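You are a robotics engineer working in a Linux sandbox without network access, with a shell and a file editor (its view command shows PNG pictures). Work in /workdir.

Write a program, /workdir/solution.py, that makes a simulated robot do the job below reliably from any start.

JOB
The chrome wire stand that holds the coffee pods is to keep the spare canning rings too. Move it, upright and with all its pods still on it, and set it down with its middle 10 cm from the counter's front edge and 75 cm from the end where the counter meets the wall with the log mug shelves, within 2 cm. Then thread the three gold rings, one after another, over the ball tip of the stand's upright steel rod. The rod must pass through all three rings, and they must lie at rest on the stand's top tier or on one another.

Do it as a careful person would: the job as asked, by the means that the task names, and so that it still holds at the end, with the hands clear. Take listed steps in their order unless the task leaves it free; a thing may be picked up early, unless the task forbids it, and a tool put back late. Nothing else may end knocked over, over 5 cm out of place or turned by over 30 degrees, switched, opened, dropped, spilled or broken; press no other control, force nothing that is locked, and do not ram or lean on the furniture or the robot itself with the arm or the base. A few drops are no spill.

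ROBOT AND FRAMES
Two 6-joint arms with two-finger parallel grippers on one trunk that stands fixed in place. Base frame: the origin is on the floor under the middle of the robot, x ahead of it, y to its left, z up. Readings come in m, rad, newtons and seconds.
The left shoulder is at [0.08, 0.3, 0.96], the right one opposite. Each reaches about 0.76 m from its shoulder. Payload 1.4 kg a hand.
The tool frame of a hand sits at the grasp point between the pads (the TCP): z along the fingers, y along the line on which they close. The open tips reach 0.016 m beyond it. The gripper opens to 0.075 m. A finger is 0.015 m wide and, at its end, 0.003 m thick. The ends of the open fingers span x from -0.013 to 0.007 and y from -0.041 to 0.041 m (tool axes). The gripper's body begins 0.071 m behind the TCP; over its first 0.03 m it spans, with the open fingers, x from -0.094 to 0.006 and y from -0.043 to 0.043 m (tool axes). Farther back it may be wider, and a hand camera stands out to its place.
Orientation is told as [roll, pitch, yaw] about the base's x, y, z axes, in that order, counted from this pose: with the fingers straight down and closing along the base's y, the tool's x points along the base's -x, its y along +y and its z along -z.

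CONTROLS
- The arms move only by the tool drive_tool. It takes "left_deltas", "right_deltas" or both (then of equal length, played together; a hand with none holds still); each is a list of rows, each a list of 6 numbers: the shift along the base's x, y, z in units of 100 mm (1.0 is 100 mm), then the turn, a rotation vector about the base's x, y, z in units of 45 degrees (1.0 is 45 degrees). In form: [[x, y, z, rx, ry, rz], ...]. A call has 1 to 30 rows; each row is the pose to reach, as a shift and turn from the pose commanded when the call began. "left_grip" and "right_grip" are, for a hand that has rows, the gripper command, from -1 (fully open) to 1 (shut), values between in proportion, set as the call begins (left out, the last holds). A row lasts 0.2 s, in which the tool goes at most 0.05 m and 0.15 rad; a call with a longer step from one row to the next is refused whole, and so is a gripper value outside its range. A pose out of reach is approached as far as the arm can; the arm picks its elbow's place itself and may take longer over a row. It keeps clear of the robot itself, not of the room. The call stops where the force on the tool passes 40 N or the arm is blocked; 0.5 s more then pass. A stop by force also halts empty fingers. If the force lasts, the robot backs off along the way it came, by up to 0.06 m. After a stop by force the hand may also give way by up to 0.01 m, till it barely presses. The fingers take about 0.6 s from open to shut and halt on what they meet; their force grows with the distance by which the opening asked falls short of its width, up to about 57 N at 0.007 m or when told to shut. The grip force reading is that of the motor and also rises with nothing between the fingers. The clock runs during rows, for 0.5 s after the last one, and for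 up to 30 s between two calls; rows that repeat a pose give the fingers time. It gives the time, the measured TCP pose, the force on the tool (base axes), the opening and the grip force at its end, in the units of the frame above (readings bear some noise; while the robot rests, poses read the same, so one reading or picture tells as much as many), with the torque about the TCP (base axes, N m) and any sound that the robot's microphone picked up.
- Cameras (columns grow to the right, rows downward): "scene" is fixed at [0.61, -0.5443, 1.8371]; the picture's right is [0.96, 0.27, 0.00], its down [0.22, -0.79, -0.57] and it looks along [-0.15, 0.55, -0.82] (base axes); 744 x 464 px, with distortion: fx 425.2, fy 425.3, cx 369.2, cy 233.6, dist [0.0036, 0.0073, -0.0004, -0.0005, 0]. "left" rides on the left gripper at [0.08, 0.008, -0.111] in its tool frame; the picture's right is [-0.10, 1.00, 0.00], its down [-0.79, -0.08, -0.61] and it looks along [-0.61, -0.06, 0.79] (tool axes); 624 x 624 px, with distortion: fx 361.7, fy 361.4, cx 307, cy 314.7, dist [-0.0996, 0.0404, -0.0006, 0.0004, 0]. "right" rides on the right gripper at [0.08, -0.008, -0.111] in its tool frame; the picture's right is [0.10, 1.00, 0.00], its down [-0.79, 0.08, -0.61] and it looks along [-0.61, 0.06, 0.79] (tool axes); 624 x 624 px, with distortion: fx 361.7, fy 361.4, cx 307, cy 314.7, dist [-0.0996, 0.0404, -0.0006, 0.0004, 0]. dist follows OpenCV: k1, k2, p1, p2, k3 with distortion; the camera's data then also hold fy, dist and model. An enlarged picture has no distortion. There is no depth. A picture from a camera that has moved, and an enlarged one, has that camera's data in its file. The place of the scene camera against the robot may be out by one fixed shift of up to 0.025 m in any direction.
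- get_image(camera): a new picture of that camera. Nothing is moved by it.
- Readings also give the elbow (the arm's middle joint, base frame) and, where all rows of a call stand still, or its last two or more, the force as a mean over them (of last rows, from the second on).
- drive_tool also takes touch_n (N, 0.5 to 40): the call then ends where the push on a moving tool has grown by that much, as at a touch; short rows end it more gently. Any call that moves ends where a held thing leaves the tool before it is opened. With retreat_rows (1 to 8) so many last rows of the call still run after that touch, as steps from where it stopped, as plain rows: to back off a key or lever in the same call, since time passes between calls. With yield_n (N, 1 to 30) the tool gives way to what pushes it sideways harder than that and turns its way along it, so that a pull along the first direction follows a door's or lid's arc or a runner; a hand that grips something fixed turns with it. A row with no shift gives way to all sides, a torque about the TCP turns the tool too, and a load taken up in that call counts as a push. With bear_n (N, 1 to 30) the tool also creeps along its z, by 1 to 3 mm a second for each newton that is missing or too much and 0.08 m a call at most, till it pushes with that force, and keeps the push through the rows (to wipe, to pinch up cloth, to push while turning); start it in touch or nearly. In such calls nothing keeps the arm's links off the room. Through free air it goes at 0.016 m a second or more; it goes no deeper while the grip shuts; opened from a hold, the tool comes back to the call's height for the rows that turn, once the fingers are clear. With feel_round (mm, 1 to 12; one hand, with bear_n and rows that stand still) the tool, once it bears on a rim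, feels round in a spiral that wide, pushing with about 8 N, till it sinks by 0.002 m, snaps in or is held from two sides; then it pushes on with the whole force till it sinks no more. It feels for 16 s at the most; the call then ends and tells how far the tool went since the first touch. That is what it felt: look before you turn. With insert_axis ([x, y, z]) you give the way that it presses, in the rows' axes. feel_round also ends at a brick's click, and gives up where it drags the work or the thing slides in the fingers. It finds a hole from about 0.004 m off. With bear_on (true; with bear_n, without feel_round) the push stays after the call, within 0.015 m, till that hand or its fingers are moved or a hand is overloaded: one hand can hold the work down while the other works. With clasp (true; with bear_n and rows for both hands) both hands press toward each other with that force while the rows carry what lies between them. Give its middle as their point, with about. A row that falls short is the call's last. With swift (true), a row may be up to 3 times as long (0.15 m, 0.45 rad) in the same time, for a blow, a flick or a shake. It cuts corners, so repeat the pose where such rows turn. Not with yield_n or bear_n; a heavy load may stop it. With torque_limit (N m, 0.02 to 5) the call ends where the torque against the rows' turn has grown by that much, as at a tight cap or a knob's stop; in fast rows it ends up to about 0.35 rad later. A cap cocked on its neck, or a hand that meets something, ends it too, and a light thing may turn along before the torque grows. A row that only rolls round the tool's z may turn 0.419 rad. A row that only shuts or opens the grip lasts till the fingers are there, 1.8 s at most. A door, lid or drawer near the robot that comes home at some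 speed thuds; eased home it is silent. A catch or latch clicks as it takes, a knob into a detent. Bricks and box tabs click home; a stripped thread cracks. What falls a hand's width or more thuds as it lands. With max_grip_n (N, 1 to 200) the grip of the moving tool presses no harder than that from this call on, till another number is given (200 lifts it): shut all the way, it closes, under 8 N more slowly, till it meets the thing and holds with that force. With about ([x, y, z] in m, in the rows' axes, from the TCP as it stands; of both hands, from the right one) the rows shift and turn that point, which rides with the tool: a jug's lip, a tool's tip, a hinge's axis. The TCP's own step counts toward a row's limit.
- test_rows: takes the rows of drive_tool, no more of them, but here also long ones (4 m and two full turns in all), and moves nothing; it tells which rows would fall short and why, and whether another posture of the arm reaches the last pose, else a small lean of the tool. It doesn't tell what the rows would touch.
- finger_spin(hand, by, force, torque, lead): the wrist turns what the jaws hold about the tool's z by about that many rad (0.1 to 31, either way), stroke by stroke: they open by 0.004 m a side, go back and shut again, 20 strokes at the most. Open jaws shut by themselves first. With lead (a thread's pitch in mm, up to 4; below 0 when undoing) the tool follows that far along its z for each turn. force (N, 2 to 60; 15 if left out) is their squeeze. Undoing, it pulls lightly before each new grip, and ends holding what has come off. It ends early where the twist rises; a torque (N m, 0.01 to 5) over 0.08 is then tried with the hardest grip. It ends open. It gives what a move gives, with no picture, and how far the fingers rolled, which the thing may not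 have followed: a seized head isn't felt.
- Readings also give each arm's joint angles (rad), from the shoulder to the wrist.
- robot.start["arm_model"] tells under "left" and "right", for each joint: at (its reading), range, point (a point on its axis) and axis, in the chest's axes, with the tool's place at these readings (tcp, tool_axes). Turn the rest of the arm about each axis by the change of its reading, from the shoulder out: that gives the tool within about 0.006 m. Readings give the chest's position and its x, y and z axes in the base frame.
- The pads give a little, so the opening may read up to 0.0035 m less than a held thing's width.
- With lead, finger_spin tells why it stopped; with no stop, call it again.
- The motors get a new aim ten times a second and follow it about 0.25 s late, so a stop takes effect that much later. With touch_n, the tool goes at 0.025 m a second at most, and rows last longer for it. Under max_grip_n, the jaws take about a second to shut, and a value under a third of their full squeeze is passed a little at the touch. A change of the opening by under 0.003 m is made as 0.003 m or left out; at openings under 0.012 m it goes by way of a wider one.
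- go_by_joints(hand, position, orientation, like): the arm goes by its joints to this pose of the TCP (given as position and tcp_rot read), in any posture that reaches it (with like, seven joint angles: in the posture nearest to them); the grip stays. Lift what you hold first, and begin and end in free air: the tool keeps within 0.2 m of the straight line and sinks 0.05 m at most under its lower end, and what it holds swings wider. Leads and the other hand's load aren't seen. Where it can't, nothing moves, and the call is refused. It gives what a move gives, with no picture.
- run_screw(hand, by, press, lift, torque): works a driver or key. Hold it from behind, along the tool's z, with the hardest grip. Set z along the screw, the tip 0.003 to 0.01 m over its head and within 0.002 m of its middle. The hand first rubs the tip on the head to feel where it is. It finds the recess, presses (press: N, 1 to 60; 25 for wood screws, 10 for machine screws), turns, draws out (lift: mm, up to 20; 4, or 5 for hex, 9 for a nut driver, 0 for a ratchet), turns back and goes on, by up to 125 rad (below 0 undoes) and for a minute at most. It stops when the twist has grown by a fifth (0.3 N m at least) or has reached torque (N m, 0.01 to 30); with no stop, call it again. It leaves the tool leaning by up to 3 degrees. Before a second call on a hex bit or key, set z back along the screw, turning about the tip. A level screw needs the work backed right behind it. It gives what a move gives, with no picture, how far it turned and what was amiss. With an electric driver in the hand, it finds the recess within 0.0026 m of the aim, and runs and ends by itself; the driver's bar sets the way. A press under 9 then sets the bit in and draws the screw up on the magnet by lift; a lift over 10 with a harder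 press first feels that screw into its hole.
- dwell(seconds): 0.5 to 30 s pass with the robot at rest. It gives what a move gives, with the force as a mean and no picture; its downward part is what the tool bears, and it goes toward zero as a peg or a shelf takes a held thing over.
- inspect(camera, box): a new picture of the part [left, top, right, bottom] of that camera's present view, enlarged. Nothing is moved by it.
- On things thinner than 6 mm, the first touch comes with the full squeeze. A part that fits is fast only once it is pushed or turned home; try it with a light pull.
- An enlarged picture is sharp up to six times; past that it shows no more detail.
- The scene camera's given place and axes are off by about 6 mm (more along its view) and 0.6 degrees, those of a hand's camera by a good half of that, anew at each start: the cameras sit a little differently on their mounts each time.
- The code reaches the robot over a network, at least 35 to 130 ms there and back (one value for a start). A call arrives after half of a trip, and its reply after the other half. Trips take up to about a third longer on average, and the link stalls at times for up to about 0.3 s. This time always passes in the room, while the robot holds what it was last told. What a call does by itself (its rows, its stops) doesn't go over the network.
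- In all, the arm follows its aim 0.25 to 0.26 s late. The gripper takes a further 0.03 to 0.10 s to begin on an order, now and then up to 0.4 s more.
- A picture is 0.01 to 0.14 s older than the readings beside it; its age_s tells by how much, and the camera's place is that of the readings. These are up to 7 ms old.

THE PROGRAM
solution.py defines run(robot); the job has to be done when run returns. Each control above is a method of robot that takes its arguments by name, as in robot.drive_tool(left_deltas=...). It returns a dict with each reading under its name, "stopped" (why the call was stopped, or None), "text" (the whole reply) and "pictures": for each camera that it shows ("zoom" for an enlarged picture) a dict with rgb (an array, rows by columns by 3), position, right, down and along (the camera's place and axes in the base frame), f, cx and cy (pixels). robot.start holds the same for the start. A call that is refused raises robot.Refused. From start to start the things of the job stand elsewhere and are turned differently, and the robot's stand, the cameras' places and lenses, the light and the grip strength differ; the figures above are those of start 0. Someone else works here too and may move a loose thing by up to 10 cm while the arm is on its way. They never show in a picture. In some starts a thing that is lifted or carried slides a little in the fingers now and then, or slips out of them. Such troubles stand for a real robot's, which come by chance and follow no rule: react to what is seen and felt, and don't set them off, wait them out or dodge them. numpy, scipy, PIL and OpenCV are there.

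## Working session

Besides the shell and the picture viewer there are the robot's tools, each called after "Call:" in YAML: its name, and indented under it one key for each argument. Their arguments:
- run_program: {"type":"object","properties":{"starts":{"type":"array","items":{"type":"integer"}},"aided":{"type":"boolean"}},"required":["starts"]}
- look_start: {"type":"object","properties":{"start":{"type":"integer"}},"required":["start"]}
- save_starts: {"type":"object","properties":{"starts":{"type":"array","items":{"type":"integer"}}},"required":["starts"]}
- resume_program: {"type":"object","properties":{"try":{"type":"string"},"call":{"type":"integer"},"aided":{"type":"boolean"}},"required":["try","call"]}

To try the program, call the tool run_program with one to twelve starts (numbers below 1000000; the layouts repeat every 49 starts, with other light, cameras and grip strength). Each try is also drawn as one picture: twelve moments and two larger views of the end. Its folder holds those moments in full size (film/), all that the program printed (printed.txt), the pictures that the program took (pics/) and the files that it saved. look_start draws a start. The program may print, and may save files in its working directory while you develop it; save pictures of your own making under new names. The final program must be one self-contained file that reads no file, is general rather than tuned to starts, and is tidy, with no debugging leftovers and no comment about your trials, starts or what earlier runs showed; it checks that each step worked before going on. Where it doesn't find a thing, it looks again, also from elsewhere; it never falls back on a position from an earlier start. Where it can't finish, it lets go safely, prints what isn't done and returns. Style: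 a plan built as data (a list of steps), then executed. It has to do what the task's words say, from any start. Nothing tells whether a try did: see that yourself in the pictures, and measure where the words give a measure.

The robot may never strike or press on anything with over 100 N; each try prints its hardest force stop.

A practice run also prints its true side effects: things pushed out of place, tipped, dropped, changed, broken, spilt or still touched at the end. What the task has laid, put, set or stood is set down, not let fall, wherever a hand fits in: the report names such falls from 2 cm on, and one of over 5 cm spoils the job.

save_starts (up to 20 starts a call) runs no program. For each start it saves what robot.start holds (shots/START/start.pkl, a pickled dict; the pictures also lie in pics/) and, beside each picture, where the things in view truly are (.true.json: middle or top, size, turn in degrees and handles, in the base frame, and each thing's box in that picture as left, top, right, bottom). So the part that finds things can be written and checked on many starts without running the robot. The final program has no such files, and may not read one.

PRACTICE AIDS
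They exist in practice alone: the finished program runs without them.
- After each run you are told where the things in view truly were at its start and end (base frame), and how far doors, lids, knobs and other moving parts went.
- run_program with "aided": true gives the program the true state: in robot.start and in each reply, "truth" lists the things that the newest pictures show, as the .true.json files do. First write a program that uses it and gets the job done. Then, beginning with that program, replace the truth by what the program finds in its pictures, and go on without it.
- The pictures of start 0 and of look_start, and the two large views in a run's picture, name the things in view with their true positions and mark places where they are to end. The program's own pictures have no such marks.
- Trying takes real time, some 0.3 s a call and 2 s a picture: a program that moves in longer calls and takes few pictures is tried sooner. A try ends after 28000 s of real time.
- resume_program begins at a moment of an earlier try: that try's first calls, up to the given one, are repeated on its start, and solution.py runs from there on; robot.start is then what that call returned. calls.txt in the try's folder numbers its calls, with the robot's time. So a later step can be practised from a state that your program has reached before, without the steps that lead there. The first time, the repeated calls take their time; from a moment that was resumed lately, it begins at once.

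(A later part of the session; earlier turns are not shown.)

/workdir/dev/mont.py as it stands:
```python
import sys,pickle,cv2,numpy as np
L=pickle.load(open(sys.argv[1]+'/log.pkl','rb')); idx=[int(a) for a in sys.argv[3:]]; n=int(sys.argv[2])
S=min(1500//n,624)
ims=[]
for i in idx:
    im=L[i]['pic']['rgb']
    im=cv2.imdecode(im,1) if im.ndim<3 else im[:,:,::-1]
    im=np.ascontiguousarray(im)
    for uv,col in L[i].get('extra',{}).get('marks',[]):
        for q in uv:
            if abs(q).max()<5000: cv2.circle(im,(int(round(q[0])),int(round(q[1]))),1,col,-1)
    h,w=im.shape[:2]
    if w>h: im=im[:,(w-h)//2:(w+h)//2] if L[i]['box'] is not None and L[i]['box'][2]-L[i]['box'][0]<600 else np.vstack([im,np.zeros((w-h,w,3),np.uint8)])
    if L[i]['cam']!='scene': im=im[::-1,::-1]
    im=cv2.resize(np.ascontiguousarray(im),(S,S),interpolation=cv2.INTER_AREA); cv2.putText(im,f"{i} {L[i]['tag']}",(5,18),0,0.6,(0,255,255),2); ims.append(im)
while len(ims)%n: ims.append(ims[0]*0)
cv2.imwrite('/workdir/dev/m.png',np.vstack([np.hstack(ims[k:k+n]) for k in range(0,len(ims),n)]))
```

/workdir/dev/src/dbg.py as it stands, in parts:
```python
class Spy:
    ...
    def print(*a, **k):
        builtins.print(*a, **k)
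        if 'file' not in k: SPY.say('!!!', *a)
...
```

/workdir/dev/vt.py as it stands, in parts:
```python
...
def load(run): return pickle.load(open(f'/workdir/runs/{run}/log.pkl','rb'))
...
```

```bash
cd /workdir; python3 dev/mont.py runs/010_start2 4 35 36 43 44 45 46 47 48 49 50 52 53; python3 - <<'E'
import json,glob
for o in json.load(open(glob.glob('/workdir/shots/0/pics/*scene.true.json')[0])): print(o)
E
```

```text
time_s
things
```

View /workdir/dev/m.png

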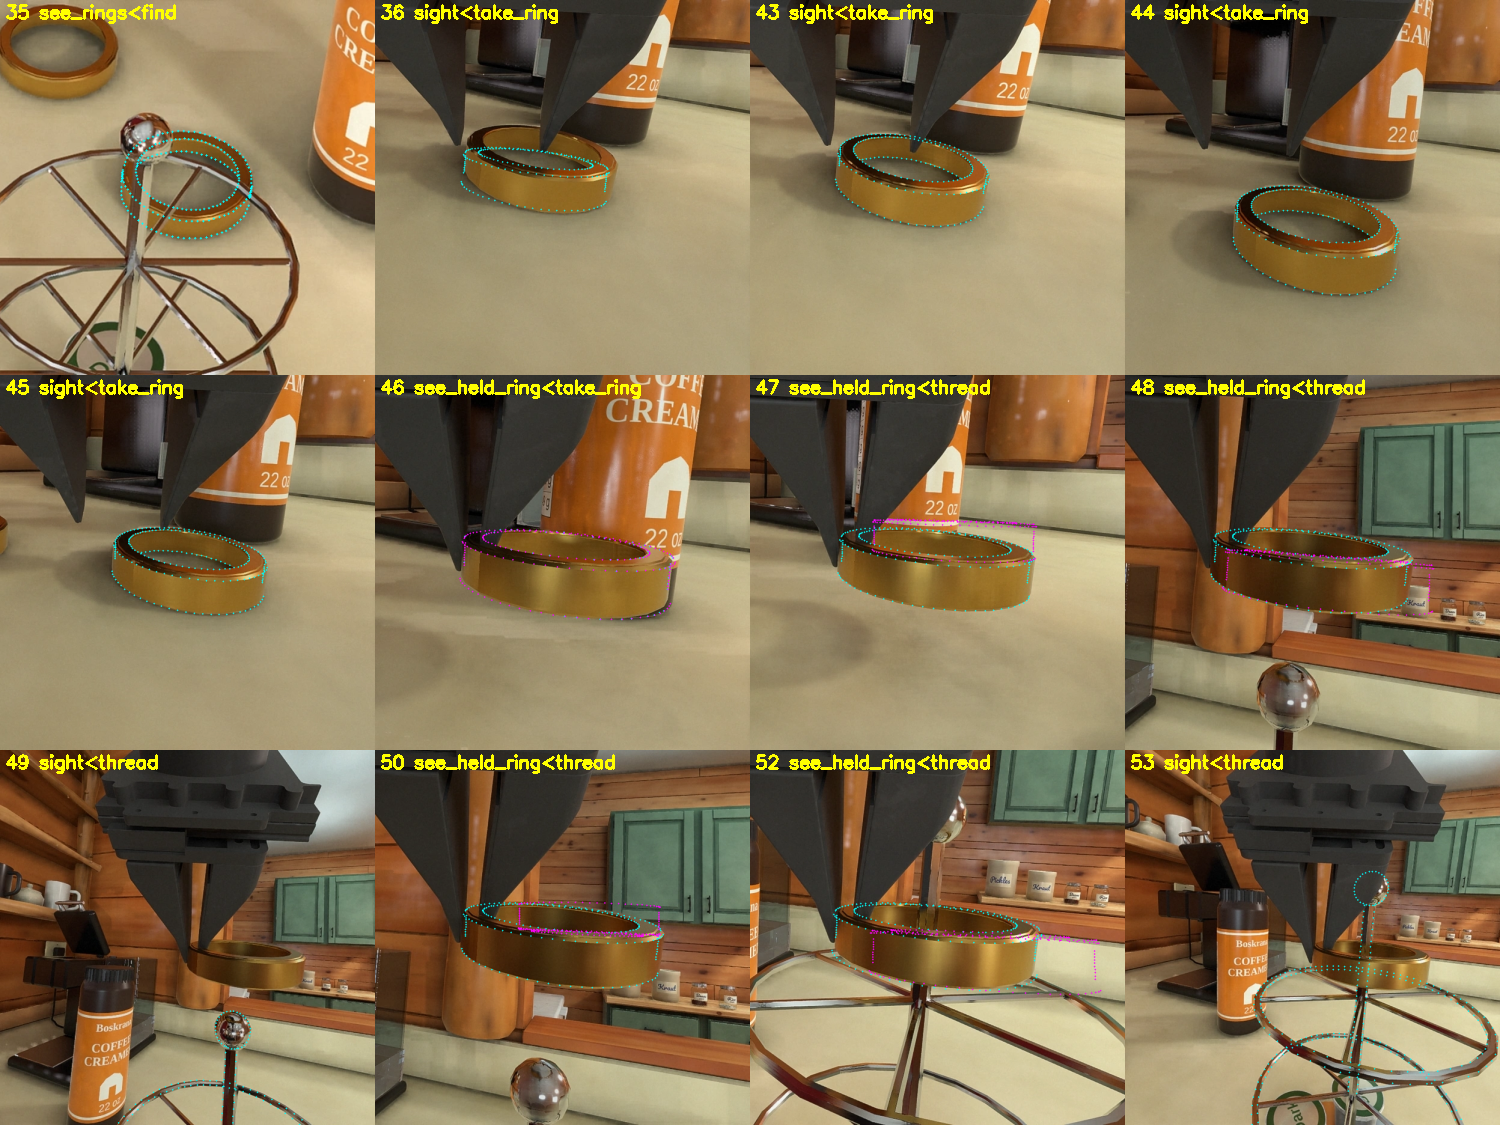

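```bash
cd /workdir; python3 - <<'E'
import pickle,numpy as np,json,glob
from scipy.spatial.transform import Rotation as R
np.set_printoptions(suppress=True,linewidth=200)
L=pickle.load(open('runs/010_start2/log.pkl','rb'))
FD=np.diag([-1.,1,-1])
s=L[0]
def ax(p): return np.transpose([p['right'],p['down'],p['along']])
for i,e in enumerate(L[1:],1):
    c=e['cam']
    if c=='scene' or i>162 or 'find' in e['tag']: continue
    A0=R.from_euler('xyz',s['state'][c+'_tcp_rot']).as_matrix()@FD; t0=np.array(s['state'][c+'_position'])
    eye=A0.T@(np.array(s['pics'][c]['position'])-t0); M=A0.T@ax(s['pics'][c])
    A=R.from_euler('xyz',e['state'][c+'_tcp_rot']).as_matrix()@FD; t=np.array(e['state'][c+'_position'])
    print(i,e['tag'],c,((t+A@eye-e['pic']['position'])*1000).round(1),np.degrees(R.from_matrix((A@M)@ax(e['pic']).T).as_rotvec()).round(2),e['pic']['age_s'],e['state'][c+'_joint angles'])
for o in json.load(open(glob.glob('/workdir/shots/0/pics/*scene.true.json')[0]))['things']: print(o)
for e in L:
    for o in e['truth'] or []:
        if 'curtain' in o['name']: print(o); raise SystemExit
E
```

```text
10 sight<line_up left [ 0.1 -0.3  0. ] [ 0.01  0.04 -0.01] 0.019 [0.255, -0.077, 0.0, 1.501, 1.005, 1.937, 0.401]
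18 sight<take_stand left [-0.6 -0.5 -0.6] [ 0.04  0.1  -0.04] 0.033 [0.173, 0.028, 0.0, 1.414, 0.939, 1.843, 0.23]
19 sight<take_stand left [-0.4 -0.1 -1. ] [ 0.12  0.03 -0.09] 0.02 [0.168, -0.096, 0.0, 2.096, -0.344, 1.948, 0.003]
20 sight<take_stand left [-0.2 -0.4 -0.5] [ 0.12 -0.   -0.05] 0.016 [0.11, 0.099, 0.0, 1.876, -0.319, 1.892, 0.009]
21 sight<take_stand left [-0.5  0.2 -0.4] [ 0.11  0.03 -0.08] 0.048 [0.07, 0.314, 0.0, 1.611, -0.271, 1.845, 0.002]
36 sight<take_ring right [ 0.  0. -1.] [ 0.09  0.06 -0.1 ] 0.029 [0.569, 1.037, 0.0, 0.476, 0.827, 1.566, -0.005]
43 sight<take_ring right [ 0.2 -0.2 -1.8] [ 0.04  0.21 -0.01] 0.045 [0.572, 1.026, 0.0, 0.494, 0.819, 1.569, -0.002]
44 sight<take_ring right [ 0.  -0.1  0.1] [ 0.15  0.04 -0.02] 0.033 [0.578, 0.857, 0.0, 0.838, 0.562, 1.545, 0.045]
45 sight<take_ring right [-0.1 -0.2 -0.3] [0.15 0.09 0.02] 0.048 [0.576, 0.853, 0.0, 0.883, 0.571, 1.539, 0.045]
46 see_held_ring<take_ring right [-0.  -0.3 -0.4] [ 0.16  0.   -0.  ] 0.042 [0.576, 0.843, 0.0, 0.848, 0.607, 1.541, 0.044]
47 see_held_ring<thread right [0.2 0.  0.2] [ 0.2  -0.1  -0.02] 0.027 [0.51, 0.625, 0.0, 1.243, 0.449, 1.525, 0.031]
48 see_held_ring<thread right [ 0.7 -0.1 -0.1] [0.15 0.06 0.06] 0.037 [0.236, 0.475, 0.0, 0.548, 1.08, 1.511, 0.026]
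49 sight<thread right [ 0.7 -0.   2. ] [ 0.3  -0.46  0.08] 0.049 [0.236, 0.475, 0.0, 0.548, 1.08, 1.511, 0.026]
50 see_held_ring<thread right [ 0.8  0.2 -0.2] [ 0.16 -0.02 -0.02] 0.035 [0.248, 0.415, 0.0, 0.611, 1.052, 1.52, 0.028]
51 sight<thread right [ 0.8  0.2 -0.2] [ 0.16 -0.02 -0.03] 0.023 [0.248, 0.415, 0.0, 0.611, 1.052, 1.52, 0.028]
52 see_held_ring<thread right [ 0.9 -0.  -0.3] [ 0.11 -0.07 -0.2 ] 0.047 [0.257, 0.391, 0.0, 0.956, 0.969, 1.534, 0.037]
53 sight<thread right [ 0.9 -0.  -0.1] [ 0.16 -0.1  -0.2 ] 0.018 [0.257, 0.391, 0.0, 0.956, 0.969, 1.534, 0.037]
98 sight<look_at_stack right [ 0.4 -0.2 -0.5] [ 0.06  0.03 -0.09] 0.046 [0.185, 0.042, 0.0, 1.152, 1.183, 1.536, 0.017]
99 look_at_stack<thread_next_ring right [ 0.1 -0.3 -0.6] [ 0.04  0.13 -0.09] 0.027 [0.185, 0.042, 0.0, 1.152, 1.183, 1.536, 0.017]
104 sight<take_ring right [ 1.5  0.1 -0.7] [ 0.08  0.08 -0.1 ] 0.02 [-0.351, 0.548, 0.0, 1.333, 0.424, 1.536, 0.021]
105 sight<take_ring right [ 1.4 -0.9 -0.4] [ 0.11 -0.01 -0.07] 0.038 [-0.367, 0.494, 0.0, 1.485, 0.342, 1.531, -0.007]
106 see_held_ring<take_ring right [ 1.5 -0.4 -0. ] [0.11 0.03 0.01] 0.019 [-0.367, 0.492, 0.0, 1.463, 0.365, 1.531, -0.009]
107 see_held_ring<thread right [ 1.1 -0.2 -0.4] [ 0.1  -0.03 -0.04] 0.031 [-0.14, 0.616, 0.0, 1.239, 0.466, 1.55, 0.012]
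108 see_held_ring<thread right [ 1.1 -0.2 -0.2] [0.17 0.05 0.  ] 0.041 [0.127, 0.471, 0.0, 0.572, 1.066, 1.557, 0.017]
109 sight<thread right [ 1.2 -0.3  0.3] [ 0.17 -0.1  -0.04] 0.036 [0.127, 0.471, 0.0, 0.572, 1.066, 1.557, 0.017]
110 see_held_ring<thread right [ 1.2  0.  -1.2] [ 0.1   0.21 -0.04] 0.036 [0.155, 0.529, 0.0, 0.513, 1.049, 1.58, 0.035]
111 sight<thread right [ 1.1 -0.1 -1.9] [ 0.08  0.37 -0.06] 0.038 [0.155, 0.529, 0.0, 0.513, 1.049, 1.58, 0.035]
124 sight<take_ring right [-0.4 -0.7 -0.8] [0.11 0.1  0.01] 0.044 [0.59, 0.564, 0.0, 1.332, 0.415, 1.553, 0.016]
125 sight<take_ring right [-0.5  0.  -0.3] [0.11 0.05 0.02] 0.049 [0.59, 0.581, 0.0, 1.34, 0.391, 1.538, 0.037]
126 see_held_ring<take_ring right [-0.5  0.  -0.5] [ 0.14  0.07 -0.08] 0.035 [0.586, 0.574, 0.0, 1.332, 0.41, 1.536, 0.037]
127 see_held_ring<thread right [-0.2 -0.  -0.6] [ 0.1   0.01 -0.11] 0.049 [0.515, 0.597, 0.0, 1.272, 0.442, 1.532, 0.026]
128 see_held_ring<thread right [ 0.5  0.  -0.2] [ 0.16 -0.04 -0.03] 0.027 [0.241, 0.459, 0.0, 0.6, 1.051, 1.513, 0.023]
129 sight<thread right [ 0.6 -0.1 -0.3] [ 0.16 -0.04 -0.04] 0.022 [0.241, 0.459, 0.0, 0.6, 1.051, 1.513, 0.023]
130 see_held_ring<thread right [ 0.7  0.  -0.2] [0.14 0.05 0.03] 0.026 [0.248, 0.48, 0.0, 0.517, 1.143, 1.522, 0.026]
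131 sight<thread right [0.6 0.3 0. ] [0.15 0.03 0.07] 0.025 [0.248, 0.48, 0.0, 0.517, 1.143, 1.522, 0.026]
132 see_held_ring<thread right [ 0.5 -0.1 -0.7] [ 0.09  0.01 -0.01] 0.05 [0.258, 0.454, 0.0, 0.784, 1.068, 1.538, 0.035]
133 sight<thread right [ 0.7 -0.1  1.2] [ 0.21 -0.38 -0.01] 0.025 [0.258, 0.454, 0.0, 0.784, 1.068, 1.538, 0.035]
134 sight<look_at_stack right [ 0.6  0.2 -0.5] [ 0.1  -0.06 -0.06] 0.019 [0.18, -0.009, 0.0, 1.196, 1.185, 1.524, 0.014]
135 look_at_stack<thread right [ 0.6  0.2 -0.5] [ 0.12 -0.07 -0.04] 0.041 [0.18, -0.009, 0.0, 1.196, 1.185, 1.524, 0.014]
139 sight<take_ring right [-0.8  0.2 -0.6] [ 0.2  -0.03 -0.05] 0.045 [0.773, 1.115, 0.0, 0.321, 0.866, 1.532, 0.023]
140 sight<take_ring right [-0.4 -0.5 -0.5] [0.12 0.08 0.01] 0.035 [0.796, 0.984, 0.0, 0.571, 0.705, 1.548, 0.049]
141 sight<take_ring right [-0.3 -0.4 -0.6] [ 0.15  0.05 -0.02] 0.025 [0.792, 0.96, 0.0, 0.7, 0.651, 1.546, 0.052]
142 sight<take_ring right [-0.4 -0.4 -0.4] [ 0.11  0.04 -0.06] 0.042 [0.792, 0.96, 0.0, 0.695, 0.648, 1.546, 0.052]
143 see_held_ring<take_ring right [-0.5 -0.5 -0.6] [ 0.11  0.09 -0.06] 0.024 [0.789, 0.988, 0.0, 0.581, 0.733, 1.543, 0.051]
144 see_held_ring<thread right [-0.  -0.3 -0.3] [ 0.15  0.02 -0.01] 0.051 [0.515, 0.604, 0.0, 1.276, 0.44, 1.529, 0.033]
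145 see_held_ring<thread right [ 0.5  0.  -0.1] [ 0.1  -0.02 -0.11] 0.035 [0.244, 0.45, 0.0, 0.604, 1.056, 1.517, 0.024]
146 sight<thread right [ 0.6  0.  -0.2] [ 0.12  0.01 -0.1 ] 0.034 [0.244, 0.45, 0.0, 0.604, 1.056, 1.517, 0.024]
156 sight<take_ring right [-0.3 -0.4 -0.5] [ 0.08  0.07 -0.02] 0.044 [0.574, 0.525, 0.0, 1.36, 0.417, 1.527, 0.033]
157 sight<take_ring right [ 0.   0.2 -0.5] [ 0.13  0.01 -0.11] 0.048 [0.59, 0.538, 0.0, 1.408, 0.361, 1.545, 0.044]
158 see_held_ring<take_ring right [-0.1 -0.1 -0.4] [ 0.14  0.04 -0.07] 0.028 [0.593, 0.539, 0.0, 1.381, 0.394, 1.546, 0.044]
159 see_held_ring<thread right [-0.1 -0.5 -0.9] [0.16 0.03 0.06] 0.049 [0.511, 0.6, 0.0, 1.278, 0.443, 1.525, 0.03]
160 see_held_ring<thread right [ 0.7  0.2 -0.3] [ 0.15 -0.06 -0.05] 0.024 [0.237, 0.489, 0.0, 0.546, 1.073, 1.51, 0.019]
161 sight<thread right [ 0.6  0.2 -0.2] [ 0.16 -0.06 -0.02] 0.029 [0.237, 0.489, 0.0, 0.546, 1.073, 1.51, 0.019]
{'name': 'pod stand', 'centre': [0.65, 0.38, 1.035], 'size': [0.15, 0.15, 0.251], 'yaw': 0.0, 'tilt': 0, 'foot_top_z': [0.91, 1.161], 'box': [439, 96, 503, 187]}
{'name': 'canning ring', 'centre': [0.494, 0.154, 0.917], 'size': [0.074, 0.074, 0.015], 'yaw': 71.0, 'tilt': 0, 'foot_top_z': [0.91, 0.925], 'box': [383, 202, 411, 227]}
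{'name': 'canning ring', 'centre': [0.575, -0.071, 0.917], 'size': [0.074, 0.074, 0.015], 'yaw': 80.0, 'tilt': 0, 'foot_top_z': [0.91, 0.925], 'box': [393, 279, 424, 309]}
{'name': 'canning ring', 'centre': [0.563, -0.345, 0.917], 'size': [0.074, 0.074, 0.015], 'yaw': -78.0, 'tilt': 0, 'foot_top_z': [0.91, 0.925], 'box': [357, 389, 394, 428]}
{'name': 'coffee pod', 'centre': [0.619, 0.348, 0.94], 'size': [0.051, 0.051, 0.044], 'yaw': 0.0, 'tilt': 0, 'foot_top_z': [0.918, 0.962], 'box': [446, 155, 464, 176]}
{'name': 'coffee pod', 'centre': [0.618, 0.411, 0.94], 'size': [0.051, 0.051, 0.044], 'yaw': 0.0, 'tilt': 0, 'foot_top_z': [0.918, 0.962], 'box': [449, 139, 467, 157]}
{'name': 'coffee pod', 'centre': [0.682, 0.349, 0.94], 'size': [0.051, 0.051, 0.044], 'yaw': 0.0, 'tilt': 0, 'foot_top_z': [0.918, 0.962], 'box': [468, 158, 487, 180]}
{'name': 'coffee cabinet right drawer', 'centre': [0.667, -0.274, 0.742], 'handles': [[0.445, -0.274, 0.767]], 'moves': 'slides', 'axis': [-1.0, 0.0, 0.0], 'now': 0.0, 'shut_open': [0.0, 0.384]}
{'name': 'coffee pod', 'centre': [0.681, 0.412, 0.94], 'size': [0.051, 0.051, 0.044], 'yaw': 0.0, 'tilt': 0, 'foot_top_z': [0.918, 0.962], 'box': [471, 143, 488, 161]}
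{'name': 'coffee cabinet left drawer', 'centre': [0.667, 0.242, 0.742], 'handles': [[0.445, 0.242, 0.767]], 'moves': 'slides', 'axis': [-1.0, 0.0, 0.0], 'now': 0.0, 'shut_open': [0.0, 0.384]}
{'name': 'back door lever', 'centre': [0.298, 0.631, 0.98], 'handles': [[0.259, 0.568, 0.98], [0.259, 0.694, 0.98]], 'moves': 'turns', 'axis': [0.0, -1.0, 0.0], 'pivot': [0.324, 0.61, 0.98], 'now': -0.0, 'shut_open': [0.0, 45.0], 'box': [369, 77, 385, 89]}
{'name': 'creamer canister', 'centre': [0.715, 0.03, 1.035], 'size': [0.086, 0.086, 0.25], 'yaw': -25.0, 'tilt': 0, 'foot_top_z': [0.91, 1.16], 'box': [454, 197, 515, 287]}
{'name': 'red door curtain', 'centre': [0.005, 0.472, 1.195], 'handles': [[0.315, 0.472, 1.2]], 'moves': 'turns', 'axis': [0.0, 0.0, -1.0], 'pivot': [-0.335, 0.472, 0.0], 'now': 0.0, 'shut_open': [0.0, 80.0]}
```

```bash
cd /workdir; cat > dev/raw.py <<'E'
import pickle,sys,numpy as np
from scipy.spatial.transform import Rotation as R
np.set_printoptions(suppress=True,linewidth=200)
L=pickle.load(open(sys.argv[1]+'/log.pkl','rb'))
def ax(p): return R.from_matrix(np.transpose([p['right'],p['down'],p['along']])).as_matrix()
for i,e in enumerate(L[1:],1):
    c=e['cam']
    if c=='scene' or not e['extra']['fits'] or len(sys.argv)>2 and c!=sys.argv[2]: continue
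    name,_,_,_,_,(P,A,sc)=e['extra']['fits'][0]
    if sc<0.4: continue
    eye,axes=e['extra']['pose']; M=ax(e['pic'])@axes.T
    P=e['pic']['position']+M@(P-eye); A=M@A
    nm={'stand_outline':'pod stand','ring_outline':'canning ring'}[name]
    C=P+(0.125*A[:,2] if nm=='pod stand' else 0)
    T=[o for o in e['truth'] if o['name']==nm]
    if not T: continue
    o=min(T,key=lambda o:np.linalg.norm(o['centre']-C)); q=e['state'][c+'_joint angles']; b=q[0]
    Z=R.from_euler('z',-b).as_matrix()
    print(i,e['tag'][:24].ljust(24),c[0],name[:4],'err(rad,tan,z)',(Z@(C-o['centre'])*1000).round().astype(int),'lean',np.degrees((Z@A[:,2])[:2]).round(1),o['tilt'],np.array(q)[[0,1,3,4,5,6]],np.round(e['state'][c+'_contact_force']).astype(int))
E
python3 dev/raw.py runs/010_start2 | head -90
```

```text
10 sight<line_up            l stan err(rad,tan,z) [11  1  3] lean [-0.8 -1.9] 0 [ 0.255 -0.077  1.501  1.005  1.937  0.401] [-5  3 -6]
18 sight<take_stand         l stan err(rad,tan,z) [11  1  3] lean [-0.5 -2. ] 0 [0.173 0.028 1.414 0.939 1.843 0.23 ] [-6  2 -7]
19 sight<take_stand         l stan err(rad,tan,z) [8 4 7] lean [-0.3 -0.9] 0 [ 0.168 -0.096  2.096 -0.344  1.948  0.003] [0 0 3]
20 sight<take_stand         l stan err(rad,tan,z) [8 3 7] lean [-0.4 -1. ] 0 [ 0.11   0.099  1.876 -0.319  1.892  0.009] [-6 -1 -1]
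21 sight<take_stand         l stan err(rad,tan,z) [8 1 7] lean [ 0.1 -0.8] 0 [ 0.07   0.314  1.611 -0.271  1.845  0.002] [-7  0 -2]
43 sight<take_ring          r ring err(rad,tan,z) [11  5 29] lean [-5.4 -2.8] 0 [ 0.572  1.026  0.494  0.819  1.569 -0.002] [-4 -4 -2]
44 sight<take_ring          r ring err(rad,tan,z) [2 5 9] lean [-2.5 -2.8] 0 [0.578 0.857 0.838 0.562 1.545 0.045] [9 7 3]
45 sight<take_ring          r ring err(rad,tan,z) [1 3 8] lean [-2.5 -2.8] 0 [0.576 0.853 0.883 0.571 1.539 0.045] [-6 -4 -2]
46 see_held_ring<take_ring  r ring err(rad,tan,z) [-3  3  8] lean [-2.3 -2.3] 1 [0.576 0.843 0.848 0.607 1.541 0.044] [1 0 0]
47 see_held_ring<thread     r ring err(rad,tan,z) [1 2 8] lean [-2.  -2.2] 1 [0.51  0.625 1.243 0.449 1.525 0.031] [10  7  2]
48 see_held_ring<thread     r ring err(rad,tan,z) [-1 -1  8] lean [-13.9  -2.9] 12 [0.236 0.475 0.548 1.08  1.511 0.026] [6 2 8]
49 sight<thread             r stan err(rad,tan,z) [9 6 7] lean [-1.9 -2.8] 0 [0.236 0.475 0.548 1.08  1.511 0.026] [6 2 8]
50 see_held_ring<thread     r ring err(rad,tan,z) [-1  1  7] lean [-15.1  -2.5] 13 [0.248 0.415 0.611 1.052 1.52  0.028] [-1 -1 -2]
53 sight<thread             r stan err(rad,tan,z) [1 5 7] lean [-2.1 -2.2] 0 [0.257 0.391 0.956 0.969 1.534 0.037] [9 3 7]
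64 see_rings<find           l ring err(rad,tan,z) [  8 -12   3] lean [-1.6 -0.2] 0 [ 0.63  -0.162  1.386  1.464  1.602  0.002] [-2  3 -6]
71 see_rings<find           l ring err(rad,tan,z) [ 8  6 -9] lean [-0.  -2.1] 0 [ 0.024 -0.173  1.4    1.468  1.609  0.003] [-3  0 -5]
77 see_rings<find           l ring err(rad,tan,z) [ -3  14 -19] lean [ 2. -2.] 0 [-0.379 -0.182  1.377  1.501  1.518 -0.017] [  0 -14   0]
85 see_rings<find           r ring err(rad,tan,z) [14 -5 19] lean [-2.2 -1.1] 0 [-0.634 -0.161  1.372  1.468  1.531  0.009] [-1  2 -5]
91 see_rings<find           r ring err(rad,tan,z) [6 4 8] lean [-1.7 -1.8] 0 [-0.03  -0.162  1.381  1.471  1.532  0.01 ] [-2 -1 -2]
97 see_rings<find           r ring err(rad,tan,z) [13  8 24] lean [-1.9 -2.5] 0 [ 0.412 -0.162  1.37   1.484  1.534  0.007] [ 0  0 -2]
98 sight<look_at_stack      r stan err(rad,tan,z) [ 5  7 11] lean [-2.1 -2.2] 0 [0.185 0.042 1.152 1.183 1.536 0.017] [-6 -2 -8]
99 look_at_stack<thread_nex r ring err(rad,tan,z) [ 2  4 12] lean [-2.  -2.2] 0 [0.185 0.042 1.152 1.183 1.536 0.017] [-6 -2 -8]
104 sight<take_ring          r ring err(rad,tan,z) [ 1 -5  9] lean [-2.4 -1.3] 0 [-0.351  0.548  1.333  0.424  1.536  0.021] [ 4 -2  2]
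105 sight<take_ring          r ring err(rad,tan,z) [ 1 -6 10] lean [-2.4 -1.3] 0 [-0.367  0.494  1.485  0.342  1.531 -0.007] [-3  1 -3]
106 see_held_ring<take_ring  r ring err(rad,tan,z) [ 1 -6 10] lean [-2.1 -1.8] 1 [-0.367  0.492  1.463  0.365  1.531 -0.009] [-1 -1 -5]
107 see_held_ring<thread     r ring err(rad,tan,z) [ 0 -2  7] lean [-2.  -1.8] 1 [-0.14   0.616  1.239  0.466  1.55   0.012] [-12   1  -4]
108 see_held_ring<thread     r ring err(rad,tan,z) [-1  1  9] lean [-13.1  -1.8] 11 [0.127 0.471 0.572 1.066 1.557 0.017] [4 0 4]
110 see_held_ring<thread     r ring err(rad,tan,z) [0 0 9] lean [-14.5  -1.5] 13 [0.155 0.529 0.513 1.049 1.58  0.035] [-10  -2  -8]
122 see_rings<find           l ring err(rad,tan,z) [  9 -12   3] lean [-1.6 -0.3] 0 [ 0.623 -0.164  1.379  1.473  1.602 -0.003] [-2  3 -6]
123 see_rings<find           l ring err(rad,tan,z) [  6 -12   1] lean [-1.5 -0.3] 0 [ 0.623 -0.164  1.379  1.473  1.602 -0.003] [-2  3 -6]
124 sight<take_ring          r ring err(rad,tan,z) [1 7 8] lean [-2.4 -2.8] 0 [0.59  0.564 1.332 0.415 1.553 0.016] [-10  -7  -3]
125 sight<take_ring          r ring err(rad,tan,z) [0 6 7] lean [-2.3 -2.7] 0 [0.59  0.581 1.34  0.391 1.538 0.037] [-2 -2  2]
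126 see_held_ring<take_ring  r ring err(rad,tan,z) [1 3 8] lean [-2.4 -1.6] 1 [0.586 0.574 1.332 0.41  1.536 0.037] [-3 -2 -4]
127 see_held_ring<thread     r ring err(rad,tan,z) [-1  2  7] lean [-2.4 -1.4] 1 [0.515 0.597 1.272 0.442 1.532 0.026] [-4 -2 -1]
128 see_held_ring<thread     r ring err(rad,tan,z) [-1 -2  7] lean [-13.5  -2.5] 12 [0.241 0.459 0.6   1.051 1.513 0.023] [1 1 1]
130 see_held_ring<thread     r ring err(rad,tan,z) [-1  1  7] lean [-12.   -2.3] 10 [0.248 0.48  0.517 1.143 1.522 0.026] [6 0 6]
131 sight<thread             r stan err(rad,tan,z) [9 8 7] lean [-2.2 -2.7] 0 [0.248 0.48  0.517 1.143 1.522 0.026] [6 0 6]
132 see_held_ring<thread     r ring err(rad,tan,z) [-1  1  5] lean [-3.1 -1.9] 1 [0.258 0.454 0.784 1.068 1.538 0.035] [7 3 7]
133 sight<thread             r stan err(rad,tan,z) [2 5 7] lean [-2.  -2.2] 0 [0.258 0.454 0.784 1.068 1.538 0.035] [7 3 7]
134 sight<look_at_stack      r stan err(rad,tan,z) [ 4  5 12] lean [-2.1 -2.3] 0 [ 0.18  -0.009  1.196  1.185  1.524  0.014] [5 3 6]
135 look_at_stack<thread     r ring err(rad,tan,z) [ 1  1 12] lean [-1.9 -2.2] 0 [ 0.18  -0.009  1.196  1.185  1.524  0.014] [5 3 6]
139 sight<take_ring          r ring err(rad,tan,z) [14  6 35] lean [-5.6 -2.8] 0 [0.773 1.115 0.321 0.866 1.532 0.023] [-3 -4  0]
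140 sight<take_ring          r ring err(rad,tan,z) [ 5  8 11] lean [-2.8 -2.9] 0 [0.796 0.984 0.571 0.705 1.548 0.049] [ 2  2 -1]
141 sight<take_ring          r ring err(rad,tan,z) [ 3  5 11] lean [-2.8 -2.8] 0 [0.792 0.96  0.7   0.651 1.546 0.052] [4 5 1]
142 sight<take_ring          r ring err(rad,tan,z) [ 3  5 10] lean [-2.7 -2.9] 0 [0.792 0.96  0.695 0.648 1.546 0.052] [-2 -1  0]
143 see_held_ring<take_ring  r ring err(rad,tan,z) [ 3  3 10] lean [-4.2 -2.3] 1 [0.789 0.988 0.581 0.733 1.543 0.051] [-11 -10  -3]
144 see_held_ring<thread     r ring err(rad,tan,z) [0 2 8] lean [-3.5 -2.3] 1 [0.515 0.604 1.276 0.44  1.529 0.033] [ 1  1 -1]
145 see_held_ring<thread     r ring err(rad,tan,z) [-1 -1  7] lean [-14.5  -2.7] 13 [0.244 0.45  0.604 1.056 1.517 0.024] [4 2 6]
155 see_rings<find           l ring err(rad,tan,z) [  6 -11   1] lean [-1.5 -0.2] 0 [ 0.635 -0.164  1.377  1.471  1.595  0.005] [0 0 0]
156 sight<take_ring          r ring err(rad,tan,z) [2 8 8] lean [-2.3 -2.7] 0 [0.574 0.525 1.36  0.417 1.527 0.033] [2 0 1]
157 sight<take_ring          r ring err(rad,tan,z) [1 7 8] lean [-2.3 -2.7] 0 [0.59  0.538 1.408 0.361 1.545 0.044] [1 0 2]
158 see_held_ring<take_ring  r ring err(rad,tan,z) [1 6 8] lean [-2.3 -1.3] 1 [0.593 0.539 1.381 0.394 1.546 0.044] [ 5  3 -1]
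159 see_held_ring<thread     r ring err(rad,tan,z) [-1  2  7] lean [-2.4 -2.3] 1 [0.511 0.6   1.278 0.443 1.525 0.03 ] [-8 -3 -3]
160 see_held_ring<thread     r ring err(rad,tan,z) [-1 -1  8] lean [-13.5  -2.2] 12 [0.237 0.489 0.546 1.073 1.51  0.019] [7 1 6]
170 see_rings<find           l ring err(rad,tan,z) [  7 -12   1] lean [-1.5 -0.2] 0 [ 0.637 -0.159  1.377  1.466  1.606  0.005] [-3  2 -6]
171 sight<take_ring          r ring err(rad,tan,z) [2 6 8] lean [-2.4 -2.8] 0 [0.578 0.548 1.332 0.421 1.529 0.035] [3 2 2]
172 sight<take_ring          r ring err(rad,tan,z) [1 6 7] lean [-2.3 -2.7] 0 [0.581 0.559 1.381 0.372 1.534 0.037] [-4 -3  0]
173 see_held_ring<take_ring  r ring err(rad,tan,z) [0 5 7] lean [-2.  -0.9] 2 [0.583 0.56  1.353 0.403 1.545 0.044] [ 0  0 -2]
174 see_held_ring<thread     r ring err(rad,tan,z) [0 1 6] lean [-2.3 -1.1] 1 [0.517 0.593 1.276 0.44  1.531 0.033] [-1  1  1]
175 see_held_ring<thread     r ring err(rad,tan,z) [-1  1  7] lean [-13.8  -1.7] 12 [0.244 0.463 0.592 1.051 1.515 0.024] [-3 -1 -3]
185 see_rings<find           l ring err(rad,tan,z) [  6 -11   1] lean [-1.5 -0.3] 0 [ 0.62  -0.168  1.388  1.468  1.599 -0.005] [ 1 -1  1]
186 sight<take_ring          r ring err(rad,tan,z) [2 7 7] lean [-2.4 -2.8] 0 [0.578 0.545 1.337 0.431 1.531 0.031] [-9 -6 -3]
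187 sight<take_ring          r ring err(rad,tan,z) [1 6 7] lean [-2.3 -2.7] 0 [0.585 0.557 1.382 0.368 1.538 0.045] [2 0 1]
188 see_held_ring<take_ring  r ring err(rad,tan,z) [1 3 8] lean [-2.  -1.4] 1 [0.586 0.567 1.346 0.408 1.541 0.04 ] [-2  0 -3]
189 see_held_ring<thread     r ring err(rad,tan,z) [0 2 7] lean [-2.2 -1.9] 1 [0.511 0.62  1.246 0.457 1.527 0.028] [3 1 1]
190 see_held_ring<thread     r ring err(rad,tan,z) [-1 -1  8] lean [-13.1  -1.8] 11 [0.248 0.457 0.613 1.044 1.522 0.024] [-6  0 -6]
200 see_rings<find           l ring err(rad,tan,z) [  7 -11   1] lean [-1.5 -0.2] 0 [ 0.635 -0.161  1.372  1.471  1.599  0.007] [-2  2 -6]
201 sight<take_ring          r ring err(rad,tan,z) [2 7 7] lean [-2.3 -2.7] 0 [0.574 0.539 1.347 0.424 1.531 0.03 ] [-8 -5 -2]
202 sight<take_ring          r ring err(rad,tan,z) [1 7 7] lean [-2.3 -2.7] 0 [0.585 0.55  1.389 0.372 1.543 0.042] [ 2 -1  2]
203 see_held_ring<take_ring  r ring err(rad,tan,z) [0 5 8] lean [-2.1 -1.6] 1 [0.59  0.562 1.354 0.4   1.548 0.042] [-1 -1 -3]
204 see_held_ring<thread     r ring err(rad,tan,z) [0 2 6] lean [-2.  -2.1] 1 [0.515 0.609 1.258 0.454 1.531 0.031] [-10  -4  -3]
205 see_held_ring<thread     r ring err(rad,tan,z) [-2 -2  8] lean [-13.3  -2.5] 12 [0.243 0.456 0.588 1.058 1.513 0.026] [9 3 9]
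215 see_rings<find           l ring err(rad,tan,z) [  6 -13   1] lean [-1.5 -0.2] 0 [ 0.639 -0.164  1.379  1.47   1.599  0.01 ] [-3  4 -7]
216 sight<take_ring          r ring err(rad,tan,z) [3 5 8] lean [-2.5 -2.7] 0 [0.576 0.538 1.346 0.429 1.531 0.035] [-4 -2  1]
217 sight<take_ring          r ring err(rad,tan,z) [1 6 7] lean [-2.4 -2.7] 0 [0.581 0.559 1.379 0.374 1.539 0.044] [2 1 2]
218 see_held_ring<take_ring  r ring err(rad,tan,z) [1 5 7] lean [-2.3 -2.2] 1 [0.586 0.569 1.34  0.405 1.543 0.044] [-1 -1 -3]
219 see_held_ring<thread     r ring err(rad,tan,z) [0 1 6] lean [-2.3 -2.2] 0 [0.518 0.607 1.25  0.452 1.532 0.033] [-10  -5  -3]
220 see_held_ring<thread     r ring err(rad,tan,z) [ 0 -1  8] lean [-13.1  -2.6] 11 [0.246 0.463 0.585 1.063 1.52  0.026] [8 2 8]
230 see_rings<find           l ring err(rad,tan,z) [  6 -11   1] lean [-1.6 -0.3] 0 [ 0.63  -0.147  1.358  1.477  1.599 -0.003] [ 0  0 -1]
231 sight<take_ring          r ring err(rad,tan,z) [1 6 8] lean [-2.3 -2.7] 0 [0.576 0.524 1.372 0.414 1.527 0.033] [-8 -4 -1]
232 sight<take_ring          r ring err(rad,tan,z) [1 6 8] lean [-2.3 -2.7] 0 [0.588 0.557 1.386 0.38  1.543 0.037] [-8 -5 -3]
233 see_held_ring<take_ring  r ring err(rad,tan,z) [1 4 8] lean [-2.5 -1.8] 1 [0.588 0.559 1.356 0.401 1.541 0.042] [ 0 -1 -2]
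234 see_held_ring<thread     r ring err(rad,tan,z) [0 2 7] lean [-2.7 -2. ] 1 [0.517 0.602 1.265 0.452 1.532 0.031] [-4 -1 -1]
235 see_held_ring<thread     r ring err(rad,tan,z) [-1 -1  8] lean [-13.5  -2.2] 12 [0.251 0.456 0.602 1.056 1.522 0.026] [8 3 6]
245 see_rings<find           l ring err(rad,tan,z) [  6 -11   1] lean [-1.5 -0.2] 0 [ 0.63  -0.161  1.379  1.47   1.599  0.   ] [1 0 0]
246 sight<take_ring          r ring err(rad,tan,z) [2 7 8] lean [-2.3 -2.7] 0 [0.581 0.525 1.367 0.417 1.531 0.033] [0 0 1]
247 sight<take_ring          r ring err(rad,tan,z) [1 7 7] lean [-2.3 -2.7] 0 [0.588 0.545 1.401 0.361 1.543 0.04 ] [ 0 -1  2]
248 see_held_ring<take_ring  r ring err(rad,tan,z) [1 5 8] lean [-2.6 -1.6] 1 [0.593 0.552 1.372 0.391 1.548 0.044] [ 0  0 -3]
249 see_held_ring<thread     r ring err(rad,tan,z) [0 2 7] lean [-2.5 -2.2] 1 [0.517 0.604 1.269 0.449 1.534 0.035] [-7 -4 -3]
250 see_held_ring<thread     r ring err(rad,tan,z) [-1 -1  8] lean [-13.2  -2.5] 12 [0.239 0.49  0.548 1.079 1.515 0.023] [10  3  7]
```

```bash
cd /workdir; cat > solution.py <<'E'
import numpy as np, cv2
def run(robot):
    ims=[]
    def pic(tag):
        p=robot.get_image(camera='right')['pictures']['right']; im=np.ascontiguousarray(p['rgb'][::-1,::-1,::-1][150:470,150:470]); cv2.putText(im,tag,(5,18),0,.6,(0,255,255),2); ims.append(im); print(tag,p['position'],p['along'],p['age_s'])
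    def show(r): print(r['right_position'],r['right_tcp_rot'],r['right_joint angles'],r['right_contact_force'],r['right_torque'],r['right_elbow'],r['stopped'])
    pic('first'); pic('second')
    p=robot.inspect(camera='scene',box=[100,60,560,464])['pictures']['zoom']; cv2.imwrite('scene.png',p['rgb'][:,:,::-1])
    show(robot.dwell(seconds=2)); pic('dwell')
    for k in range(5):
        show(robot.drive_tool(right_deltas=[[-.03,-.02,0,0,0,0]])); pic(f'back{k}')
    for k in range(4):
        show(robot.drive_tool(right_deltas=[[.04,.027,0,0,0,0]])); pic(f'fwd{k}')
    cv2.imwrite('m.png',np.vstack([np.hstack(ims[k:k+4]) for k in (0,4,8)]))
E
```

```text
(no output)
```

Call:
resume_program:
  try: "runs/010_start2"
  call: 65

```text
start 2: the program ran to its end; ended at 93 s after 23 calls; force stops 0; side effects: none; picture: runs/011_start2/film.png
truly, at the start (base frame, m): pod stand middle [0.638, 0.305, 1.035], turned 94.0 degrees; canning ring middle [0.531, 0.133, 0.917], turned 158.0 degrees; canning ring middle [0.601, 0.017, 0.917], turned 168.0 degrees; canning ring middle [0.587, -0.454, 0.917], turned -52.0 degrees; coffee pod middle [0.604, 0.334, 0.94], turned 94.0 degrees; coffee pod middle [0.609, 0.271, 0.94], turned 94.0 degrees; coffee pod middle [0.667, 0.339, 0.94], turned 94.0 degrees; coffee pod middle [0.672, 0.276, 0.94], turned 94.0 degrees; coffee cabinet right drawer middle [0.667, -0.274, 0.742], slid to 0.0 (shut 0.0, open 0.384); coffee cabinet left drawer middle [0.667, 0.242, 0.742], slid to 0.0 (shut 0.0, open 0.384); back door lever middle [0.298, 0.631, 0.98], turned to -0.0 degrees (shut 0.0, open 45.0); creamer canister middle [0.715, 0.03, 1.035], turned -25.0 degrees
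truly, at the end (base frame, m): pod stand middle [0.548, -0.199, 1.035], turned 43.0 degrees; canning ring middle [0.531, 0.133, 0.917], turned 158.0 degrees; canning ring middle [0.601, 0.017, 0.917], turned 168.0 degrees; canning ring middle [0.587, -0.454, 0.917], turned -52.0 degrees; creamer canister middle [0.715, 0.03, 1.035], turned -25.0 degrees; coffee pod middle [0.549, -0.154, 0.94], turned 43.0 degrees; coffee pod middle [0.593, -0.199, 0.94], turned 43.0 degrees; coffee pod middle [0.503, -0.198, 0.94], turned 43.0 degrees; coffee pod middle [0.547, -0.244, 0.94], turned 43.0 degrees; coffee cabinet left drawer middle [0.667, 0.242, 0.742], slid to 0.0 (shut 0.0, open 0.384); back door lever middle [0.298, 0.631, 0.98], turned to -0.0 degrees (shut 0.0, open 45.0); water tank middle [0.935, 0.132, 1.049], turned -90.0 degrees; coffee cabinet right drawer middle [0.667, -0.274, 0.742], slid to 0.0 (shut 0.0, open 0.384); red door curtain middle [0.005, 0.472, 1.195], turned to 0.0 degrees (shut 0.0, open 80.0); pod coffee maker middle [0.89, 0.203, 1.035], turned -90.0 degrees; back door middle [-0.015, 0.631, 0.861], turned to 0.0 degrees (shut 0.0, open 100.0)
truly, parts that move: coffee cabinet right drawer slides from 0 (shut) to 384 (open) mm: 0 at the start, 0 to 0 on the way, 0 at the end; coffee cabinet left drawer slides from 0 (shut) to 384 (open) mm: 0 at the start, 0 to 0 on the way, 0 at the end; back door lever turns from 0 (shut) to 45 (open) degrees: -0 at the start, -0 to -0 on the way, -0 at the end; red door curtain turns from 0 (shut) to 80 (open) degrees: 0 at the start, 0 to 0 on the way, 0 at the end; back door turns from 0 (shut) to 100 (open) degrees: 0 at the start, 0 to 0 on the way, 0 at the end; coffee maker lid turns from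 0 (shut) to 75 (open) degrees: 54.9 at the start, 54.9 to 54.9 on the way, 54.9 at the end; pod coffee maker small cup button slides from 0 (shut) to 3 (open) mm: -0 at the start, -0 to -0 on the way, -0 at the end; pod coffee maker large cup button slides from 0 (shut) to 3 (open) mm: -0 at the start, -0 to -0 on the way, -0 at the end
first [ 0.4789 -0.037   0.99  ] [ 0.8013  0.5885 -0.1072] 0.035
second [ 0.4789 -0.0372  0.9916] [ 0.8018  0.5886 -0.1038] 0.025
[0.5875, 0.0406, 0.9684] [0.002, -0.792, 0.574] [0.572, 1.03, 0.0, 0.489, 0.831, 1.569, -0.002] [-10.2, -7.3, -2.5] [0.03, -0.09, -0.03] [0.267, -0.167, 1.0961] None
dwell [ 0.4778 -0.0376  0.9883] [ 0.8001  0.5876 -0.1206] 0.038
[0.5839, 0.0374, 0.9479] [0.002, -0.749, 0.574] [0.571, 1.028, 0.0, 0.553, 0.812, 1.567, -0.002] [13.0, 7.2, 2.0] [-0.06, 0.09, -0.07] [0.267, -0.167, 1.0961] None
back0 [ 0.4743 -0.0404  0.9732] [ 0.7948  0.5842 -0.1647] 0.037
[0.5805, 0.0359, 0.9521] [0.002, -0.761, 0.574] [0.572, 0.97, 0.0, 0.653, 0.757, 1.569, -0.002] [13.0, 7.9, 2.3] [-0.05, 0.04, -0.02] [0.26, -0.1709, 1.1089] None
back1 [ 0.4711 -0.0422  0.9755] [ 0.7967  0.5848 -0.1525] 0.045
[0.5775, 0.0331, 0.9492] [0.002, -0.755, 0.573] [0.571, 0.942, 0.0, 0.714, 0.731, 1.567, -0.002] [10.8, 7.0, 2.3] [-0.03, 0.06, -0.09] [0.256, -0.1741, 1.1151] None
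back2 [ 0.4682 -0.0449  0.9739] [ 0.796   0.5844 -0.1578] 0.044
[0.5749, 0.0315, 0.9501] [0.002, -0.758, 0.574] [0.571, 0.916, 0.0, 0.759, 0.71, 1.567, -0.002] [9.9, 5.4, 3.2] [-0.03, 0.06, -0.06] [0.2528, -0.1761, 1.1209] None
back3 [ 0.4655 -0.0466  0.9746] [ 0.796   0.5847 -0.1565] 0.029
[0.5715, 0.0292, 0.9506] [0.002, -0.758, 0.574] [0.571, 0.887, 0.0, 0.81, 0.688, 1.567, -0.002] [7.3, 5.4, 1.9] [-0.06, 0.06, -0.04] [0.249, -0.179, 1.1271] None
back4 [ 0.4621 -0.0484  0.975 ] [ 0.7962  0.5847 -0.1556] 0.041
[0.5758, 0.0319, 0.9659] [0.002, -0.789, 0.574] [0.571, 0.888, 0.0, 0.764, 0.7, 1.567, -0.002] [-6.5, -3.3, -0.8] [0.02, -0.05, -0.03] [0.2491, -0.1781, 1.127] None
fwd0 [ 0.4658 -0.0463  0.9863] [ 0.7997  0.5874 -0.1243] 0.049
[0.5804, 0.0337, 0.9652] [0.002, -0.787, 0.573] [0.569, 0.927, 0.0, 0.695, 0.733, 1.567, -0.002] [-14.0, -8.7, -3.7] [0.05, -0.1, -0.06] [0.2549, -0.1749, 1.1189] None
fwd1 [ 0.4702 -0.0436  0.9859] [ 0.7999  0.5869 -0.1251] 0.035
[0.5832, 0.037, 0.966] [0.002, -0.791, 0.574] [0.571, 0.962, 0.0, 0.628, 0.761, 1.567, -0.002] [-8.4, -5.5, -2.5] [0.06, -0.05, -0.02] [0.2589, -0.172, 1.111] None
fwd2 [ 0.4733 -0.0412  0.9859] [ 0.7998  0.5875 -0.123 ] 0.023
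[0.5878, 0.0398, 0.9651] [0.002, -0.787, 0.574] [0.571, 1.026, 0.0, 0.51, 0.819, 1.567, -0.002] [-11.7, -7.2, -4.2] [0.05, -0.08, -0.07] [0.2669, -0.167, 1.0968] None
fwd3 [ 0.4768 -0.0389  0.984 ] [ 0.7988  0.5869 -0.1317] 0.032
```

```bash
cd /workdir; ls runs/011_start2; python3 -c "
import cv2,numpy as np
a=cv2.imread('runs/011_start2/m.png'); b=cv2.imread('runs/011_start2/scene.png'); print(a.shape,b.shape)
b=cv2.resize(b,(int(b.shape[1]*600/b.shape[0]),600)); c=np.zeros((960,b.shape[1],3),np.uint8); c[:600]=b
cv2.imwrite('dev/m.png',np.hstack([a,c]))"
```

```text
calls.txt
film
film.png
m.png
pics
printed.txt
scene.png
solution.py
(960, 1280, 3) (462, 744, 3)
```

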